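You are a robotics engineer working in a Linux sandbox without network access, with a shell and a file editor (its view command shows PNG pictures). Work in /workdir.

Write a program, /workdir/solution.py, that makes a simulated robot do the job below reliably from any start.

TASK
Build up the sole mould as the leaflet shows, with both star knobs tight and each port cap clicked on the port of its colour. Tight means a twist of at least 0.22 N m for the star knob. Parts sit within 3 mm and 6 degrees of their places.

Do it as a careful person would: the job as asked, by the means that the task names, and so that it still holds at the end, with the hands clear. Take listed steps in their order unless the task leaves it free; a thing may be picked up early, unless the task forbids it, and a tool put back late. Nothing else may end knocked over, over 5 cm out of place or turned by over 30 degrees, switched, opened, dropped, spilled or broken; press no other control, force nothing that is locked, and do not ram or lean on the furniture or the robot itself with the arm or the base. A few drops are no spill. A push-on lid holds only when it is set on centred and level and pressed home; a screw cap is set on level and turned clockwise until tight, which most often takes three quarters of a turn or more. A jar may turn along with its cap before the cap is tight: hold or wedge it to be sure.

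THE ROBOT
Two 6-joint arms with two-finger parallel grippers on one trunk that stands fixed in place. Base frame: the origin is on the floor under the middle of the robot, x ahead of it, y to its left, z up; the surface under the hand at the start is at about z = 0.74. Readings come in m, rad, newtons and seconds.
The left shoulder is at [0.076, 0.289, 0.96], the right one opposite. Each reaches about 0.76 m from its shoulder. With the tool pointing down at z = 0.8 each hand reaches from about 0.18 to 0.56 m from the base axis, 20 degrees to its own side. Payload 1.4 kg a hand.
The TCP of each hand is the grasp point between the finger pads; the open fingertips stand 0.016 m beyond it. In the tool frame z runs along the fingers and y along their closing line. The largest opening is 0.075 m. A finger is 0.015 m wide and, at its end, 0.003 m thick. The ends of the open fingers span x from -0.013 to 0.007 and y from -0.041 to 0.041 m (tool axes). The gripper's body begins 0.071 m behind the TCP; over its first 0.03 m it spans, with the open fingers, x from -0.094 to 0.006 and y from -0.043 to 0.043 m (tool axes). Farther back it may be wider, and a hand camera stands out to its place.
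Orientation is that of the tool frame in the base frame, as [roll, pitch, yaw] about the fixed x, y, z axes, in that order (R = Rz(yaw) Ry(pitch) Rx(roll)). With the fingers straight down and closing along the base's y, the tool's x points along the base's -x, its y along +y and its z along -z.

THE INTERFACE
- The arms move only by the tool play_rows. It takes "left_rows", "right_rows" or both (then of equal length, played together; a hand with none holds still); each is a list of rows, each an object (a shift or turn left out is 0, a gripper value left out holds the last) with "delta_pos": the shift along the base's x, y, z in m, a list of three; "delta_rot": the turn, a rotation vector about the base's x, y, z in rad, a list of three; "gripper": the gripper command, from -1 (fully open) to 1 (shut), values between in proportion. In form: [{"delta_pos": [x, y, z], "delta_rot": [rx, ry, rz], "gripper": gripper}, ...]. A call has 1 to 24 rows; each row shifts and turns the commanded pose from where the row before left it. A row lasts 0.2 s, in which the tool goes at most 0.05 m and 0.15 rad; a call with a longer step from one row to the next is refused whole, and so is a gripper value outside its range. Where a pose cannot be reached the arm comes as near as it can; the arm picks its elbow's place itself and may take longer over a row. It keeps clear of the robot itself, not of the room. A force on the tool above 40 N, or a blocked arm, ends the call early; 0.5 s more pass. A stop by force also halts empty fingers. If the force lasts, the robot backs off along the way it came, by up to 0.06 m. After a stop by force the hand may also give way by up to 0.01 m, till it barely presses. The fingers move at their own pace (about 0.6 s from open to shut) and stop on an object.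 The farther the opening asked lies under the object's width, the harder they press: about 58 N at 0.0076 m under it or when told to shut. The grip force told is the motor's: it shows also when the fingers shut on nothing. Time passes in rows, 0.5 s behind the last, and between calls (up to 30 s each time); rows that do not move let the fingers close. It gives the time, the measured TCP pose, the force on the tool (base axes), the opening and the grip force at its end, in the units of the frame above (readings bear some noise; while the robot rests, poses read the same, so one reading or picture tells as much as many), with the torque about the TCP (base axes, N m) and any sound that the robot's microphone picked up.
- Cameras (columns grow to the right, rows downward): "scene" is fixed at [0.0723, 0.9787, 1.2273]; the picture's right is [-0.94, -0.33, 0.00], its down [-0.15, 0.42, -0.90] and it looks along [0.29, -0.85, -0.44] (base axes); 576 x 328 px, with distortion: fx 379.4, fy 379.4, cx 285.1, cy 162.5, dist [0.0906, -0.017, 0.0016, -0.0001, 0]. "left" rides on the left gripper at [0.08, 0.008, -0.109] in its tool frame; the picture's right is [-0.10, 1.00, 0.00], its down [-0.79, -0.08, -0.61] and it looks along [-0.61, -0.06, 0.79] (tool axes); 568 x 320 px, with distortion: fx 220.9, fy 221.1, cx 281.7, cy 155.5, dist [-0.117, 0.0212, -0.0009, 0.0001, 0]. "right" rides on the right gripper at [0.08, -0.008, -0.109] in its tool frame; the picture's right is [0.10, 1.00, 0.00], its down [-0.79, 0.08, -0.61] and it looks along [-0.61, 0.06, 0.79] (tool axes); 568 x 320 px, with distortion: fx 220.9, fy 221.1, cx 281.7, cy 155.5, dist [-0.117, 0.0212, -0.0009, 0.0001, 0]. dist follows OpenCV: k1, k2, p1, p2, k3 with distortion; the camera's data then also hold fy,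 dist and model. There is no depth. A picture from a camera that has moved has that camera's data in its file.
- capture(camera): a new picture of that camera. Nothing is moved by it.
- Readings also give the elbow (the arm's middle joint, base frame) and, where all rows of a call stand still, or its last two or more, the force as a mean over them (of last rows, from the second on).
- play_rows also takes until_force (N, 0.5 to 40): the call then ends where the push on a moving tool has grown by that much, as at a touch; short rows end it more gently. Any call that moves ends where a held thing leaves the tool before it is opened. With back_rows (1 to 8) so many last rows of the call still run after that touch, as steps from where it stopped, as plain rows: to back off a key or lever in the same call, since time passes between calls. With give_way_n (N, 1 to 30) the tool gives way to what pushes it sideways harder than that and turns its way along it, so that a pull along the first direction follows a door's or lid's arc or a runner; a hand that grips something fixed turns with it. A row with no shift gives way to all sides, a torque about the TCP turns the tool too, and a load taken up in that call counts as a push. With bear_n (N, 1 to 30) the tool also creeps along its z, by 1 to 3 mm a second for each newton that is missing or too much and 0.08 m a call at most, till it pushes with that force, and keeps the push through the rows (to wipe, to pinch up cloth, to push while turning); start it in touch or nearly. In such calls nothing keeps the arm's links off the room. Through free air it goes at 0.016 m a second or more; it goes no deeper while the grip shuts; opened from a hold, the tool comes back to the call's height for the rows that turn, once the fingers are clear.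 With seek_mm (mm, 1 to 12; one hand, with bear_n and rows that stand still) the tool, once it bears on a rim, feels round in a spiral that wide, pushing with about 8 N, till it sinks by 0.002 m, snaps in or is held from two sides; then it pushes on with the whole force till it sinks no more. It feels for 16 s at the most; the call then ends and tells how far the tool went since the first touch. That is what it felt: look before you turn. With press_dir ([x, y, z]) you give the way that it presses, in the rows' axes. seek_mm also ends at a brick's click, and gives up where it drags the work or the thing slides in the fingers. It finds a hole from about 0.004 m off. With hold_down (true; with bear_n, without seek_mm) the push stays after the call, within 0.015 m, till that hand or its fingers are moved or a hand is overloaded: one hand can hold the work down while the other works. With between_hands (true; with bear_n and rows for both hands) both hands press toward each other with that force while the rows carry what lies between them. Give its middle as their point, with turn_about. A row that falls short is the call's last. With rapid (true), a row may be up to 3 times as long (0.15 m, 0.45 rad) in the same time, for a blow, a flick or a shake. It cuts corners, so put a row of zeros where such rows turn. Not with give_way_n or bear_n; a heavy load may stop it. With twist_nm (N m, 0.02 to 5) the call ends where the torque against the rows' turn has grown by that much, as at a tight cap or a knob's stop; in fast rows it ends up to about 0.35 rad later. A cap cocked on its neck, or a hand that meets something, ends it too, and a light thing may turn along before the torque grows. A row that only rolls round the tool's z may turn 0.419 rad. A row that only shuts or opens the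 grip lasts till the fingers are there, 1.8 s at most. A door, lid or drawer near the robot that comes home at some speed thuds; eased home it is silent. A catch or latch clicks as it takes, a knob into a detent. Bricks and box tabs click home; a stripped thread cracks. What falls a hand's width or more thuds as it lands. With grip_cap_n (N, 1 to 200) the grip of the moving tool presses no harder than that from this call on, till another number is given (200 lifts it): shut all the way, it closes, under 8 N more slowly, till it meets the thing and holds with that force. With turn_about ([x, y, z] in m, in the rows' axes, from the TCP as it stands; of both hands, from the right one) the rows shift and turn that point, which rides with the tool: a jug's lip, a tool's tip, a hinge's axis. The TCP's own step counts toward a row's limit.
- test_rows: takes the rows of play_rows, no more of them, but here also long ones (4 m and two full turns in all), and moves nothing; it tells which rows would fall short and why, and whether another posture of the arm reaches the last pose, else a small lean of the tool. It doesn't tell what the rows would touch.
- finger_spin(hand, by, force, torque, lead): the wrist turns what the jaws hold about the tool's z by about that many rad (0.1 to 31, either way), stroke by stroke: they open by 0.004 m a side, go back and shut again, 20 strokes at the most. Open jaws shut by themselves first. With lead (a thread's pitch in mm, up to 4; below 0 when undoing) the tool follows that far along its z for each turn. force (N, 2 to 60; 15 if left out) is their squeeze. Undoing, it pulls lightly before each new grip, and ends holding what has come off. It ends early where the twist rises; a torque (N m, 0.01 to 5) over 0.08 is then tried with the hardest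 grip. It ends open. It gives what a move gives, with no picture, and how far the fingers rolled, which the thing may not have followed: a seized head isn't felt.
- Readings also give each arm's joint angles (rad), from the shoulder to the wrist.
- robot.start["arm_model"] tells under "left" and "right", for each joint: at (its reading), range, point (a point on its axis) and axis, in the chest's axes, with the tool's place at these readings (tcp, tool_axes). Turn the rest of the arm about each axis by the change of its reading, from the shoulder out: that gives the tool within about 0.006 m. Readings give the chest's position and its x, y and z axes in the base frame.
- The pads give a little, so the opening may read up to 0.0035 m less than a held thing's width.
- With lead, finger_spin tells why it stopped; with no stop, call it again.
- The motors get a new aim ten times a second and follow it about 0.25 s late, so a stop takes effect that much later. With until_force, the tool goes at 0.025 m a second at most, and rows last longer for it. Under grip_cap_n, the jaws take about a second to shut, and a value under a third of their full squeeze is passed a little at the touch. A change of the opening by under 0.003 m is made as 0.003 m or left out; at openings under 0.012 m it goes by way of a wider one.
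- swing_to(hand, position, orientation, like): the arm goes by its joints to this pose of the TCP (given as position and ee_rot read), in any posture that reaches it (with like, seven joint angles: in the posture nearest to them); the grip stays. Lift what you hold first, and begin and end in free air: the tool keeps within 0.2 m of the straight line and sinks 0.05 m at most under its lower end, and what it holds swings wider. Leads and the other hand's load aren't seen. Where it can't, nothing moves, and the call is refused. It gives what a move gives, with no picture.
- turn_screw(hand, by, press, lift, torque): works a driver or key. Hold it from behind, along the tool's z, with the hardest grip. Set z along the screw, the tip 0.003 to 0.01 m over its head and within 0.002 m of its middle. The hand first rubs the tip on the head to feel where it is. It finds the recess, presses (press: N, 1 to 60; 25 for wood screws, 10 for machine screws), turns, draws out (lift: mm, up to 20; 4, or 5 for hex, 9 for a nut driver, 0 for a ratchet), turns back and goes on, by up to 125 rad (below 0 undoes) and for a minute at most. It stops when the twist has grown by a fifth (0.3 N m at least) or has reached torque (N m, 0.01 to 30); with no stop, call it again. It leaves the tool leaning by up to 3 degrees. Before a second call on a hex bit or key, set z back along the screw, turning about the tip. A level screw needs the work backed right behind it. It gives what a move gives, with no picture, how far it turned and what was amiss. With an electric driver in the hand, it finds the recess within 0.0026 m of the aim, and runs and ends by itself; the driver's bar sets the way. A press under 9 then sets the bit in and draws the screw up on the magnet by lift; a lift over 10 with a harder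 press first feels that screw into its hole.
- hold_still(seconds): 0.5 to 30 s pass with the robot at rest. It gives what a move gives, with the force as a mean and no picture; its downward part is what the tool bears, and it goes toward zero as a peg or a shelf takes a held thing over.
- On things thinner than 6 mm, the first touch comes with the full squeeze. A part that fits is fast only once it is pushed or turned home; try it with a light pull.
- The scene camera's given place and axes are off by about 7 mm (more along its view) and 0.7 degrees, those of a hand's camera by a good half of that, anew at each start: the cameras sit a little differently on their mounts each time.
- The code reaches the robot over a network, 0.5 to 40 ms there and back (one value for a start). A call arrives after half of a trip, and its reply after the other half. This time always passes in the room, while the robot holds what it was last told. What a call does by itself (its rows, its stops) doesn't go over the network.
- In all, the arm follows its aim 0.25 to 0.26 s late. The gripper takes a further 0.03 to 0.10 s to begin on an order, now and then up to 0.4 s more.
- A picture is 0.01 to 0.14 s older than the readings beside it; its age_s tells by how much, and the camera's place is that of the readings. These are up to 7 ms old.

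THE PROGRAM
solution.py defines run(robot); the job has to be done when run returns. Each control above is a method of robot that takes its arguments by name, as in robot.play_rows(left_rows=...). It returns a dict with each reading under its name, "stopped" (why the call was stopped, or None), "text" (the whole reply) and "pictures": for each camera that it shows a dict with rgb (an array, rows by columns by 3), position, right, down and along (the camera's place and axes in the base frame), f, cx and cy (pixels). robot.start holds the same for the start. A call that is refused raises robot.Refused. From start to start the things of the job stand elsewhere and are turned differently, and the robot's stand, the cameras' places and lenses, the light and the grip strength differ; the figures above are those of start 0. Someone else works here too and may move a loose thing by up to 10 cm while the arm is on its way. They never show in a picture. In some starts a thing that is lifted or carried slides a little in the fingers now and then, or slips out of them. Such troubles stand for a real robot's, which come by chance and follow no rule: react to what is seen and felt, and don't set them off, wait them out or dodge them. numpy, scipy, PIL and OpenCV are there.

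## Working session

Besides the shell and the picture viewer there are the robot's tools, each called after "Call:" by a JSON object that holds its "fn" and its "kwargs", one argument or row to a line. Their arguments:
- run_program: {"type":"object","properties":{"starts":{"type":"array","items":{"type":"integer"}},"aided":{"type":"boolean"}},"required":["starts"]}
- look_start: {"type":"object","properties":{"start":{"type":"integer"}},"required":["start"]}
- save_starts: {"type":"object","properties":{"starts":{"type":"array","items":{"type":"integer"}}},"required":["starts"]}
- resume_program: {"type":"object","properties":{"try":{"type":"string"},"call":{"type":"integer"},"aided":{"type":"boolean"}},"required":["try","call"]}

Start 0 reads:
clock: 0.0
left_position: [0.3204, 0.0898, 0.9645]
left_ee_rot: [-3.137, -0.003, 3.14]
left_wrist_force: [-0.5, -0.6, -0.1]
left_moment: [0.02, 0.01, 0.03]
left_grip_width: 0.0751
left_grip_force: 0.1
left_joint angles: [0.602, 0.379, 0.0, 1.435, 1.328, 1.564, 0.599]
left_elbow: [0.1571, 0.233, 1.2049]
right_position: [0.3337, -0.2103, 0.964]
right_ee_rot: [3.136, -0.004, 3.14]
right_wrist_force: [-0.3, -0.5, 0.7]
right_moment: [0.03, 0.01, 0.0]
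right_grip_width: 0.0751
right_grip_force: 0.0
right_joint angles: [0.272, 0.223, 0.0, 1.641, 1.279, 1.566, 0.274]
right_elbow: [0.1359, -0.279, 1.2169]
chest position: [0.0002, 0.0001, 0.9601]
chest axes: [[1.0, 0.0, 0.0], [0.0, 1.0, 0.0], [0.0, 0.0, 1.0]]
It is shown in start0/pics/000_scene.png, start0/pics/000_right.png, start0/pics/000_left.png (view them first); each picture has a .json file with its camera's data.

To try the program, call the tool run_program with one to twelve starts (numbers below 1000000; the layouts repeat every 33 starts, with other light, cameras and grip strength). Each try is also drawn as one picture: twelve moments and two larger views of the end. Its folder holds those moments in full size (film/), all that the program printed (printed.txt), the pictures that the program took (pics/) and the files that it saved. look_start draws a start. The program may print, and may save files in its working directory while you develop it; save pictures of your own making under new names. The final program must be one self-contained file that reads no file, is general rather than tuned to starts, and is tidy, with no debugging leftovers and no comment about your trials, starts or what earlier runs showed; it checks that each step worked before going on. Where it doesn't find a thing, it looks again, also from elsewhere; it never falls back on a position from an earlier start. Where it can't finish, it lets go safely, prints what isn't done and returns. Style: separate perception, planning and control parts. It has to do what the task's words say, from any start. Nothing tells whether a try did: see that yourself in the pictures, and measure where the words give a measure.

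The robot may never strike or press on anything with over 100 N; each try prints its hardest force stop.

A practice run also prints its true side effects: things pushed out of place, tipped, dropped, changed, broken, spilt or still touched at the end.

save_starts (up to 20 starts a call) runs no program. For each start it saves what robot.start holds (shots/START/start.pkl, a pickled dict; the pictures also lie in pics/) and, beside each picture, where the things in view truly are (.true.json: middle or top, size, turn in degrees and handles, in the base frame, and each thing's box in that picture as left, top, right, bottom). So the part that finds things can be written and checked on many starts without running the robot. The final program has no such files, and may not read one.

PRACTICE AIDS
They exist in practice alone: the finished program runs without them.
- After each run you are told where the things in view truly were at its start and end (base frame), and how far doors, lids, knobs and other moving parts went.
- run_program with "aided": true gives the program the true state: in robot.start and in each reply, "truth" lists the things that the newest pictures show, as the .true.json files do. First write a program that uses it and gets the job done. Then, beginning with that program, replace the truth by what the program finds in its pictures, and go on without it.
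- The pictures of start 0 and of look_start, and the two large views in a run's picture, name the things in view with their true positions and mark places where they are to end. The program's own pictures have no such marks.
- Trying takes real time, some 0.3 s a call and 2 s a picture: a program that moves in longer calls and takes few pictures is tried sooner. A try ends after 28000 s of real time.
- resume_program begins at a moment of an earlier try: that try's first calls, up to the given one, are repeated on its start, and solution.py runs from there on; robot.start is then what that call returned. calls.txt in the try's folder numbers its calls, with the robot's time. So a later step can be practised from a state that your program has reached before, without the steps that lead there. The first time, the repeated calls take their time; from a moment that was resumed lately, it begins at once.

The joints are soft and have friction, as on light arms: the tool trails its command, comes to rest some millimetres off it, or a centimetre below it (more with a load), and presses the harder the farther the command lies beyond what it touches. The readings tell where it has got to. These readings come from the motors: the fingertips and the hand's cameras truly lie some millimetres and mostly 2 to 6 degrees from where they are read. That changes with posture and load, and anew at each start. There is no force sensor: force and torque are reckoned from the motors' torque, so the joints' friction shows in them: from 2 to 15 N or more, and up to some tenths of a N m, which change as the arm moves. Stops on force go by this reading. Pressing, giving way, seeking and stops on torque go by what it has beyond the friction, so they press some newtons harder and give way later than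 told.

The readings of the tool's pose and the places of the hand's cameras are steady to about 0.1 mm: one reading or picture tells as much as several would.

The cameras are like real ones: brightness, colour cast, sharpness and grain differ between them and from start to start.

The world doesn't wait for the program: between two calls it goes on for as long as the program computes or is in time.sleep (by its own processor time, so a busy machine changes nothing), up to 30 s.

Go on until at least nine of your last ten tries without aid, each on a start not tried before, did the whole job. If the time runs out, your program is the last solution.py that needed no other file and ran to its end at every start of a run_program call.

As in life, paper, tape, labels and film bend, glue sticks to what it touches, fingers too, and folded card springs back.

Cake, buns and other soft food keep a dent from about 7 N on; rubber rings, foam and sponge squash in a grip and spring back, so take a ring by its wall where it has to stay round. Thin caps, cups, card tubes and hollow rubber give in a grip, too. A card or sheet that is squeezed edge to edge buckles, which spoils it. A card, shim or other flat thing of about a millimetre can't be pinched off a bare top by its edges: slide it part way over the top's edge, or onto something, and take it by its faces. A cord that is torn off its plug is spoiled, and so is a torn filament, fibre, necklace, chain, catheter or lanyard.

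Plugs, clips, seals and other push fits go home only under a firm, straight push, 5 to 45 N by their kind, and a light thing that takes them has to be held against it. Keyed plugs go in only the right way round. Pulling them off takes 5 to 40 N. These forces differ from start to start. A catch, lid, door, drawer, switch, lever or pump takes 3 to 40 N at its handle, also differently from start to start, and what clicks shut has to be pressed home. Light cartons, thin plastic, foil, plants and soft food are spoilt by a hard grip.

```bash
cd /workdir; ls -laR . | head -60; cat start0/pics/*.json; nproc; free -g; python3 -c "import numpy, scipy, cv2, PIL; print(numpy.__version__, scipy.__version__, cv2.__version__, PIL.__version__)"
```

```text
.:
total 16
drwxr-xr-x  4 agent agent 4096 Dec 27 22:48 .
drwxr-xr-x 22 root  root  4096 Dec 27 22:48 ..
drwxr-xr-x  2 agent agent 4096 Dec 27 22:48 pics
drwxr-xr-x  3 agent agent 4096 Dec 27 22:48 start0

./pics:
total 8
drwxr-xr-x 2 agent agent 4096 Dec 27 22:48 .
drwxr-xr-x 4 agent agent 4096 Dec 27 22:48 ..

./start0:
total 12
drwxr-xr-x 3 agent agent 4096 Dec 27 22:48 .
drwxr-xr-x 4 agent agent 4096 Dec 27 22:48 ..
drwxr-xr-x 2 agent agent 4096 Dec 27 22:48 pics

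./start0/pics:
total 816
drwxr-xr-x 2 agent agent   4096 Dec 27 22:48 .
drwxr-xr-x 3 agent agent   4096 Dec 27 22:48 ..
-rw-r--r-- 1 agent agent    275 Jan  1  1970 000_left.json
-rw-r--r-- 1 agent agent 245745 Jan  1  1970 000_left.png
-rw-r--r-- 1 agent agent    276 Jan  1  1970 000_right.json
-rw-r--r-- 1 agent agent 249396 Jan  1  1970 000_right.png
-rw-r--r-- 1 agent agent    275 Jan  1  1970 000_scene.json
-rw-r--r-- 1 agent agent 315868 Jan  1  1970 000_scene.png
{"position": [0.2417, 0.098, 1.074], "right": [0.0994, 0.9951, -0.0067], "down": [0.7884, -0.0747, 0.6105], "along": [0.607, -0.0659, -0.7919], "f": 220.9, "cx": 281.7, "cy": 155.5, "fy": 221.1, "dist": [-0.117, 0.0212, -0.0009, 0.0001, 0], "model": "radial", "age_s": 0.044}{"position": [0.2536, -0.2181, 1.0739], "right": [-0.0961, 0.9954, 0.005], "down": [0.7887, 0.0731, 0.6104], "along": [0.6073, 0.0627, -0.7921], "f": 220.9, "cx": 281.7, "cy": 155.5, "fy": 221.1, "dist": [-0.117, 0.0212, -0.0009, 0.0001, 0], "model": "radial", "age_s": 0.041}{"position": [0.0723, 0.9787, 1.2273], "right": [-0.9448, -0.3277, 0.0], "down": [-0.1457, 0.42, -0.8957], "along": [0.2936, -0.8463, -0.4446], "f": 379.4, "cx": 285.1, "cy": 162.5, "fy": 379.4, "dist": [0.0906, -0.017, 0.0016, -0.0001, 0], "model": "radial", "age_s": 0.063}2
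               total        used        free      shared  buff/cache   available
Mem:               3           0           3           0           0           3
Swap:              0           0           0
2.3.5 1.16.1 4.12.0 12.3.0
```

View /workdir/start0/pics/000_scene.png

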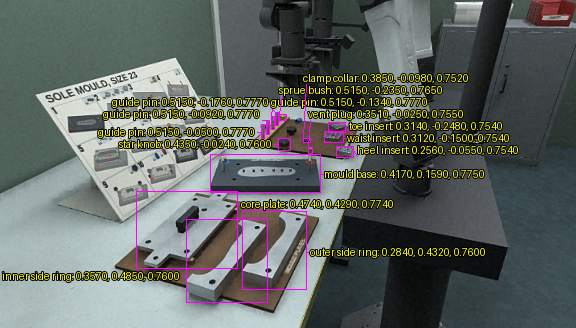

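View /workdir/start0/pics/000_right.png

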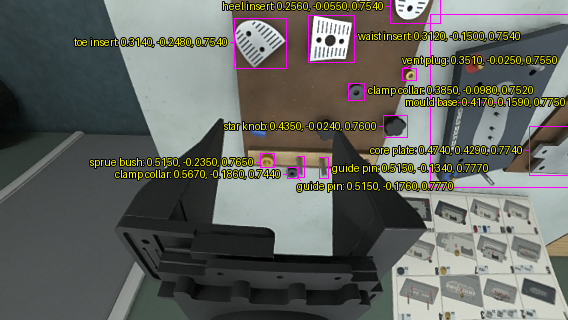

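View /workdir/start0/pics/000_left.png

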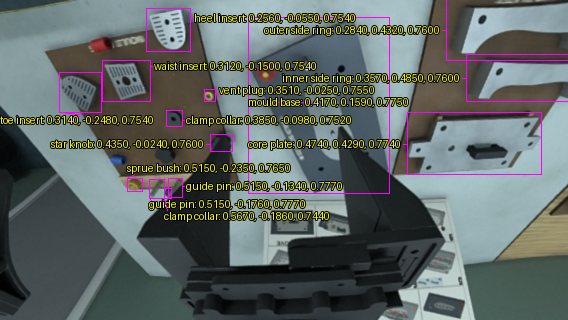

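Call:
{"fn": "save_starts", "kwargs": {
  "starts": [0,1,2,3,4,5,6,7,8,9,10,11,12,13,14,15,16,17,18,19]
}}

```text
shots/0: start.pkl, pics/000_scene.true.json, pics/000_right.true.json, pics/000_left.true.json
shots/1: start.pkl, pics/000_scene.true.json, pics/000_right.true.json, pics/000_left.true.json
shots/2: start.pkl, pics/000_scene.true.json, pics/000_right.true.json, pics/000_left.true.json
shots/3: start.pkl, pics/000_scene.true.json, pics/000_right.true.json, pics/000_left.true.json
shots/4: start.pkl, pics/000_scene.true.json, pics/000_right.true.json, pics/000_left.true.json
shots/5: start.pkl, pics/000_scene.true.json, pics/000_right.true.json, pics/000_left.true.json
shots/6: start.pkl, pics/000_scene.true.json, pics/000_right.true.json, pics/000_left.true.json
shots/7: start.pkl, pics/000_scene.true.json, pics/000_right.true.json, pics/000_left.true.json
shots/8: start.pkl, pics/000_scene.true.json, pics/000_right.true.json, pics/000_left.true.json
shots/9: start.pkl, pics/000_scene.true.json, pics/000_right.true.json, pics/000_left.true.json
shots/10: start.pkl, pics/000_scene.true.json, pics/000_right.true.json, pics/000_left.true.json
shots/11: start.pkl, pics/000_scene.true.json, pics/000_right.true.json, pics/000_left.true.json
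shots/12: start.pkl, pics/000_scene.true.json, pics/000_right.true.json, pics/000_left.true.json
shots/13: start.pkl, pics/000_scene.true.json, pics/000_right.true.json, pics/000_left.true.json
shots/14: start.pkl, pics/000_scene.true.json, pics/000_right.true.json, pics/000_left.true.json
shots/15: start.pkl, pics/000_scene.true.json, pics/000_right.true.json, pics/000_left.true.json
shots/16: start.pkl, pics/000_scene.true.json, pics/000_right.true.json, pics/000_left.true.json
shots/17: start.pkl, pics/000_scene.true.json, pics/000_right.true.json, pics/000_left.true.json
shots/18: start.pkl, pics/000_scene.true.json, pics/000_right.true.json, pics/000_left.true.json
shots/19: start.pkl, pics/000_scene.true.json, pics/000_right.true.json, pics/000_left.true.json
```

Call:
{"fn": "look_start", "kwargs": {
  "start": 1
}}

```text
clock: 0.0
left_position: [0.2967, 0.1533, 0.9872]
left_ee_rot: [3.14, 0.002, -3.142]
left_wrist_force: [-0.1, 0.0, -0.2]
left_moment: [0.03, 0.03, -0.02]
left_grip_width: 0.075
left_grip_force: 0.1
left_joint angles: [0.483, 0.171, 0.0, 1.611, 1.36, 1.574, 0.483]
left_elbow: [0.1169, 0.2701, 1.2198]
right_position: [0.2834, -0.4306, 0.9608]
right_ee_rot: [-3.126, 0.002, 3.138]
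right_wrist_force: [0.2, -0.2, 1.1]
right_moment: [0.03, -0.02, 0.0]
right_grip_width: 0.075
right_grip_force: 0.0
right_joint angles: [-0.449, 0.093, 0.0, 1.803, 1.237, 1.583, -0.445]
right_elbow: [0.1002, -0.319, 1.2232]
chest position: [0.0001, 0.0001, 0.96]
chest axes: [[1.0, 0.0004, 0.0], [-0.0004, 1.0, 0.0], [0.0, 0.0, 1.0]]
pictures: runs/002_start1/pics/000_scene.png, runs/002_start1/pics/000_right.png, runs/002_start1/pics/000_left.png
```

```bash
cd /workdir; ls -R shots/0 runs | head -40; for c in scene right left; do echo $c; cat shots/0/pics/000_$c.true.json; echo; done; python3 -c "
import pickle
d=pickle.load(open('shots/0/start.pkl','rb'))
for k,v in d.items():
    if k=='pictures':
        for c,p in v.items():
            print(c,{kk:(vv if kk!='rgb' else vv.shape) for kk,vv in p.items()})
    else: print(k,repr(v))
"
```

```text
runs:
002_start1

runs/002_start1:
pics

runs/002_start1/pics:
000_left.json
000_left.png
000_right.json
000_right.png
000_scene.json
000_scene.png

shots/0:
pics
start.pkl

shots/0/pics:
000_left.json
000_left.png
000_left.true.json
000_right.json
000_right.png
000_right.true.json
000_scene.json
000_scene.png
000_scene.true.json
scene
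{"time_s": 0.0, "things": [{"name": "mould base", "centre": [0.417, 0.159, 0.775], "size": [0.27, 0.15, 0.07], "yaw": 19.0, "tilt": 0, "foot_top_z": [0.74, 0.81], "box": [210, 154, 320, 192]}, {"name": "outer side ring", "centre": [0.284, 0.432, 0.76], "size": [0.19, 0.055, 0.024], "yaw": -91.0, "tilt": 0, "foot_top_z": [0.748, 0.772], "box": [242, 211, 306, 289]}, {"name": "inner side ring", "centre": [0.357, 0.485, 0.76], "size": [0.19, 0.055, 0.024], "yaw": 86.0, "tilt": 0, "foot_top_z": [0.748, 0.772], "box": [186, 219, 267, 302]}, {"name": "core plate", "centre": [0.474, 0.429, 0.774], "size": [0.254, 0.11, 0.043], "yaw": -91.0, "tilt": 0, "foot_top_z": [0.753, 0.796], "box": [136, 191, 237, 268]}, {"name": "heel insert", "centre": [0.256, -0.055, 0.754], "size": [0.047, 0.046, 0.012], "yaw": -180.0, "tilt": 0, "foot_top_z": [0.748, 0.76], "box": [336, 146, 353, 157]}, {"name": "waist insert", "centre": [0.312, -0.15, 0.754], "size": [0.049, 0.057, 0.012], "yaw": -90.0, "tilt": 0, "foot_top_z": [0.748, 0.76], "box": [324, 131, 343, 142]}, {"name": "toe insert", "centre": [0.314, -0.248, 0.754], "size": [0.053, 0.058, 0.012], "yaw": -139.0, "tilt": 0, "foot_top_z": [0.748, 0.76], "box": [328, 122, 345, 132]}, {"name": "vent plug", "centre": [0.351, -0.025, 0.755], "size": [0.014, 0.014, 0.014], "yaw": 126.0, "tilt": 0, "foot_top_z": [0.748, 0.761], "box": [308, 147, 312, 153]}, {"name": "guide pin", "centre": [0.515, -0.05, 0.777], "size": [0.01, 0.01, 0.058], "yaw": -90.0, "tilt": 0, "foot_top_z": [0.748, 0.806], "box": [261, 124, 264, 138]}, {"name": "guide pin", "centre": [0.515, -0.092, 0.777], "size": [0.01, 0.01, 0.058], "yaw": -90.0, "tilt": 0, "foot_top_z": [0.748, 0.806], "box": [266, 120, 269, 134]}, {"name": "guide pin", "centre": [0.515, -0.134, 0.777], "size":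 [0.01, 0.01, 0.058], "yaw": -90.0, "tilt": 0, "foot_top_z": [0.748, 0.806], "box": [271, 116, 274, 129]}, {"name": "guide pin", "centre": [0.515, -0.176, 0.777], "size": [0.01, 0.01, 0.058], "yaw": -90.0, "tilt": 0, "foot_top_z": [0.748, 0.806], "box": [275, 112, 278, 125]}, {"name": "sprue bush", "centre": [0.515, -0.235, 0.765], "size": [0.024, 0.024, 0.022], "yaw": -90.0, "tilt": 0, "foot_top_z": [0.754, 0.776], "box": [279, 114, 286, 120]}, {"name": "clamp collar", "centre": [0.385, -0.098, 0.752], "size": [0.024, 0.024, 0.008], "yaw": -90.0, "tilt": 0, "foot_top_z": [0.748, 0.756], "box": [303, 138, 310, 142]}, {"name": "clamp collar", "centre": [0.567, -0.186, 0.744], "size": [0.024, 0.024, 0.008], "yaw": -56.0, "tilt": 0, "foot_top_z": [0.74, 0.748]}, {"name": "star knob", "centre": [0.435, -0.024, 0.76], "size": [0.034, 0.034, 0.025], "yaw": 116.0, "tilt": 0, "foot_top_z": [0.748, 0.773], "box": [278, 138, 290, 150]}]}
right
{"time_s": 0.0, "things": [{"name": "mould base", "centre": [0.417, 0.159, 0.775], "size": [0.27, 0.15, 0.07], "yaw": 19.0, "tilt": 0, "foot_top_z": [0.74, 0.81], "box": [430, 14, 580, 187]}, {"name": "outer side ring", "centre": [0.284, 0.432, 0.76], "size": [0.19, 0.055, 0.024], "yaw": -91.0, "tilt": 0, "foot_top_z": [0.748, 0.772]}, {"name": "inner side ring", "centre": [0.357, 0.485, 0.76], "size": [0.19, 0.055, 0.024], "yaw": 86.0, "tilt": 0, "foot_top_z": [0.748, 0.772]}, {"name": "core plate", "centre": [0.474, 0.429, 0.774], "size": [0.254, 0.11, 0.043], "yaw": -91.0, "tilt": 0, "foot_top_z": [0.753, 0.796], "box": [529, 126, 579, 175]}, {"name": "heel insert", "centre": [0.256, -0.055, 0.754], "size": [0.047, 0.046, 0.012], "yaw": -180.0, "tilt": 0, "foot_top_z": [0.748, 0.76], "box": [390, -24, 440, 23]}, {"name": "waist insert", "centre":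 [0.312, -0.15, 0.754], "size": [0.049, 0.057, 0.012], "yaw": -90.0, "tilt": 0, "foot_top_z": [0.748, 0.76], "box": [308, 15, 354, 62]}, {"name": "toe insert", "centre": [0.314, -0.248, 0.754], "size": [0.053, 0.058, 0.012], "yaw": -139.0, "tilt": 0, "foot_top_z": [0.748, 0.76], "box": [234, 18, 286, 68]}, {"name": "vent plug", "centre": [0.351, -0.025, 0.755], "size": [0.014, 0.014, 0.014], "yaw": 126.0, "tilt": 0, "foot_top_z": [0.748, 0.761], "box": [402, 68, 416, 80]}, {"name": "guide pin", "centre": [0.515, -0.05, 0.777], "size": [0.01, 0.01, 0.058], "yaw": -90.0, "tilt": 0, "foot_top_z": [0.748, 0.806]}, {"name": "guide pin", "centre": [0.515, -0.092, 0.777], "size": [0.01, 0.01, 0.058], "yaw": -90.0, "tilt": 0, "foot_top_z": [0.748, 0.806]}, {"name": "guide pin", "centre": [0.515, -0.134, 0.777], "size": [0.01, 0.01, 0.058], "yaw": -90.0, "tilt": 0, "foot_top_z": [0.748, 0.806], "box": [319, 157, 328, 178]}, {"name": "guide pin", "centre": [0.515, -0.176, 0.777], "size": [0.01, 0.01, 0.058], "yaw": -90.0, "tilt": 0, "foot_top_z": [0.748, 0.806], "box": [297, 156, 304, 177]}, {"name": "sprue bush", "centre": [0.515, -0.235, 0.765], "size": [0.024, 0.024, 0.022], "yaw": -90.0, "tilt": 0, "foot_top_z": [0.754, 0.776], "box": [260, 153, 274, 167]}, {"name": "clamp collar", "centre": [0.385, -0.098, 0.752], "size": [0.024, 0.024, 0.008], "yaw": -90.0, "tilt": 0, "foot_top_z": [0.748, 0.756], "box": [348, 83, 364, 100]}, {"name": "clamp collar", "centre": [0.567, -0.186, 0.744], "size": [0.024, 0.024, 0.008], "yaw": -56.0, "tilt": 0, "foot_top_z": [0.74, 0.748], "box": [287, 167, 298, 178]}, {"name": "star knob", "centre": [0.435, -0.024, 0.76], "size": [0.034, 0.034, 0.025], "yaw": 116.0, "tilt": 0, "foot_top_z": [0.748, 0.773], "box": [383, 115, 407, 137]}]}
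left
{"time_s": 0.0, "things": [{"name": "mould base", "centre": [0.417, 0.159, 0.775], "size": [0.27, 0.15, 0.07], "yaw": 19.0, "tilt": 0, "foot_top_z": [0.74, 0.81], "box": [248, 17, 389, 193]}, {"name": "outer side ring", "centre": [0.284, 0.432, 0.76], "size": [0.19, 0.055, 0.024], "yaw": -91.0, "tilt": 0, "foot_top_z": [0.748, 0.772], "box": [446, -5, 581, 60]}, {"name": "inner side ring", "centre": [0.357, 0.485, 0.76], "size": [0.19, 0.055, 0.024], "yaw": 86.0, "tilt": 0, "foot_top_z": [0.748, 0.772], "box": [466, 54, 579, 101]}, {"name": "core plate", "centre": [0.474, 0.429, 0.774], "size": [0.254, 0.11, 0.043], "yaw": -91.0, "tilt": 0, "foot_top_z": [0.753, 0.796], "box": [407, 112, 541, 174]}, {"name": "heel insert", "centre": [0.256, -0.055, 0.754], "size": [0.047, 0.046, 0.012], "yaw": -180.0, "tilt": 0, "foot_top_z": [0.748, 0.76], "box": [146, 8, 190, 51]}, {"name": "waist insert", "centre": [0.312, -0.15, 0.754], "size": [0.049, 0.057, 0.012], "yaw": -90.0, "tilt": 0, "foot_top_z": [0.748, 0.76], "box": [102, 60, 150, 101]}, {"name": "toe insert", "centre": [0.314, -0.248, 0.754], "size": [0.053, 0.058, 0.012], "yaw": -139.0, "tilt": 0, "foot_top_z": [0.748, 0.76], "box": [59, 72, 101, 112]}, {"name": "vent plug", "centre": [0.351, -0.025, 0.755], "size": [0.014, 0.014, 0.014], "yaw": 126.0, "tilt": 0, "foot_top_z": [0.748, 0.761], "box": [204, 89, 215, 101]}, {"name": "guide pin", "centre": [0.515, -0.05, 0.777], "size": [0.01, 0.01, 0.058], "yaw": -90.0, "tilt": 0, "foot_top_z": [0.748, 0.806]}, {"name": "guide pin", "centre": [0.515, -0.092, 0.777], "size": [0.01, 0.01, 0.058], "yaw": -90.0, "tilt": 0, "foot_top_z": [0.748, 0.806]}, {"name": "guide pin", "centre": [0.515, -0.134, 0.777], "size": [0.01, 0.01, 0.058], "yaw": -90.0, "tilt": 0, "foot_top_z":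 [0.748, 0.806], "box": [168, 178, 182, 197]}, {"name": "guide pin", "centre": [0.515, -0.176, 0.777], "size": [0.01, 0.01, 0.058], "yaw": -90.0, "tilt": 0, "foot_top_z": [0.748, 0.806], "box": [149, 179, 164, 198]}, {"name": "sprue bush", "centre": [0.515, -0.235, 0.765], "size": [0.024, 0.024, 0.022], "yaw": -90.0, "tilt": 0, "foot_top_z": [0.754, 0.776], "box": [127, 178, 142, 191]}, {"name": "clamp collar", "centre": [0.385, -0.098, 0.752], "size": [0.024, 0.024, 0.008], "yaw": -90.0, "tilt": 0, "foot_top_z": [0.748, 0.756], "box": [166, 110, 182, 126]}, {"name": "clamp collar", "centre": [0.567, -0.186, 0.744], "size": [0.024, 0.024, 0.008], "yaw": -56.0, "tilt": 0, "foot_top_z": [0.74, 0.748], "box": [164, 188, 171, 198]}, {"name": "star knob", "centre": [0.435, -0.024, 0.76], "size": [0.034, 0.034, 0.025], "yaw": 116.0, "tilt": 0, "foot_top_z": [0.748, 0.773], "box": [210, 134, 232, 151]}]}
stopped None
text 'clock: 0.0\nleft_position: [0.3204, 0.0898, 0.9645]\nleft_ee_rot: [-3.137, -0.003, 3.14]\nleft_wrist_force: [-0.5, -0.6, -0.1]\nleft_moment: [0.02, 0.01, 0.03]\nleft_grip_width: 0.0751\nleft_grip_force: 0.1\nleft_joint angles: [0.602, 0.379, 0.0, 1.435, 1.328, 1.564, 0.599]\nleft_elbow: [0.1571, 0.233, 1.2049]\nright_position: [0.3337, -0.2103, 0.964]\nright_ee_rot: [3.136, -0.004, 3.14]\nright_wrist_force: [-0.3, -0.5, 0.7]\nright_moment: [0.03, 0.01, 0.0]\nright_grip_width: 0.0751\nright_grip_force: 0.0\nright_joint angles: [0.272, 0.223, 0.0, 1.641, 1.279, 1.566, 0.274]\nright_elbow: [0.1359, -0.279, 1.2169]\nchest position: [0.0002, 0.0001, 0.9601]\nchest axes: [[1.0, 0.0, 0.0], [0.0, 1.0, 0.0], [0.0, 0.0, 1.0]]'
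clock 0.0
left_position [0.3204, 0.0898, 0.9645]
left_ee_rot [-3.137, -0.003, 3.14]
left_wrist_force [-0.5, -0.6, -0.1]
left_moment [0.02, 0.01, 0.03]
left_grip_width 0.0751
left_grip_force 0.1
left_joint angles [0.602, 0.379, 0.0, 1.435, 1.328, 1.564, 0.599]
left_elbow [0.1571, 0.233, 1.2049]
right_position [0.3337, -0.2103, 0.964]
right_ee_rot [3.136, -0.004, 3.14]
right_wrist_force [-0.3, -0.5, 0.7]
right_moment [0.03, 0.01, 0.0]
right_grip_width 0.0751
right_grip_force 0.0
right_joint angles [0.272, 0.223, 0.0, 1.641, 1.279, 1.566, 0.274]
right_elbow [0.1359, -0.279, 1.2169]
chest position [0.0002, 0.0001, 0.9601]
chest axes [[1.0, 0.0, 0.0], [0.0, 1.0, 0.0], [0.0, 0.0, 1.0]]
scene {'position': array([0.0723, 0.9787, 1.2273]), 'right': array([-0.9448, -0.3277,  0.    ]), 'down': array([-0.1457,  0.42  , -0.8957]), 'along': array([ 0.2936, -0.8463, -0.4446]), 'f': 379.4, 'cx': 285.1, 'cy': 162.5, 'fy': 379.4, 'dist': array([ 0.0906, -0.017 ,  0.0016, -0.0001,  0.    ]), 'model': 'radial', 'age_s': 0.063, 'rgb': (328, 576, 3)}
right {'position': array([ 0.2536, -0.2181,  1.0739]), 'right': array([-0.0961,  0.9954,  0.005 ]), 'down': array([0.7887, 0.0731, 0.6104]), 'along': array([ 0.6073,  0.0627, -0.7921]), 'f': 220.9, 'cx': 281.7, 'cy': 155.5, 'fy': 221.1, 'dist': array([-1.17e-01,  2.12e-02, -9.00e-04,  1.00e-04,  0.00e+00]), 'model': 'radial', 'age_s': 0.041, 'rgb': (320, 568, 3)}
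left {'position': array([0.2417, 0.098 , 1.074 ]), 'right': array([ 0.0994,  0.9951, -0.0067]), 'down': array([ 0.7884, -0.0747,  0.6105]), 'along': array([ 0.607 , -0.0659, -0.7919]), 'f': 220.9, 'cx': 281.7, 'cy': 155.5, 'fy': 221.1, 'dist': array([-1.17e-01,  2.12e-02, -9.00e-04,  1.00e-04,  0.00e+00]), 'model': 'radial', 'age_s': 0.044, 'rgb': (320, 568, 3)}
arm_model {'left': {'at': [0.60196, 0.37856, 0.0, 1.43431, 1.32767, 1.56451, 0.59952], 'range': [[-2.58309, 3.01942], [-1.53589, 2.05949], [0.0, 0.0], [0.03491, 3.05433], [-1.53589, 1.53589], [0.03491, 3.10669], [-2.05949, 2.05949]], 'point': [[0.06, 0.3, -0.0409], [0.0765, 0.2887, 0.0], [0.0765, 0.2887, 0.0], [0.1569, 0.2334, 0.2453], [0.3648, 0.0906, 0.2448], [0.3974, 0.0682, 0.1708], [0.3648, 0.0903, 0.1355]], 'axis': [[0.0, 0.0, -1.0], [0.5663, 0.8242, 0.0], [0.0, 0.0, 0.0], [0.5663, 0.8242, 0.0], [0.5663, 0.8242, 0.0], [0.8242, -0.5663, 0.0009], [0.0028, 0.0057, 1.0]], 'slides': [False, False, False, False, False, False, False], 'tcp': [0.3204, 0.0897, 0.0046], 'tool_axes': [[-1.0, 0.0025, 0.0028], [0.0025, 1.0, -0.0057], [-0.0028, -0.0057, -1.0]]}, 'right': {'at': [0.27245, 0.22305, 0.0, 1.64026, 1.2795, 1.56504, 0.27384], 'range': [[-2.58309, 3.01942], [-1.53589, 2.05949], [0.0, 0.0], [0.03491, 3.05433], [-1.53589, 1.53589], [0.03491, 3.10669], [-2.05949, 2.05949]], 'point': [[0.06, -0.3, -0.0409], [0.0793, -0.2946, 0.0], [0.0793, -0.2946, 0.0], [0.1355, -0.2789, 0.2575], [0.3781, -0.2111, 0.2443], [0.4161, -0.2005, 0.1702], [0.378, -0.211, 0.135]], 'axis': [[0.0, 0.0, 1.0], [-0.269, 0.9631, 0.0], [0.0, 0.0, 0.0], [-0.269, 0.9631, 0.0], [-0.269, 0.9631, 0.0], [-0.9631, -0.269, 0.0012], [-0.0027, 0.0053, -1.0]], 'slides': [False, False, False, False, False, False, False], 'tcp': [0.3336, -0.2102, 0.0041], 'tool_axes':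 [[-1.0, 0.0014, 0.0027], [0.0015, 1.0, 0.0053], [-0.0027, 0.0053, -1.0]]}}
```

```bash
cd /workdir; mkdir -p v; cat > up.py <<'E'
import sys,cv2
# up.py in out scale [x0 y0 x1 y1]
im=cv2.imread(sys.argv[1]); s=float(sys.argv[3])
if len(sys.argv)>4:
    x0,y0,x1,y1=map(int,sys.argv[4:8]); im=im[y0:y1,x0:x1]
cv2.imwrite(sys.argv[2],cv2.resize(im,None,fx=s,fy=s,interpolation=cv2.INTER_CUBIC))
E
for c in scene right left; do python3 up.py shots/0/pics/000_$c.png v/$c.png 3; done
```

```text
(no output)
```

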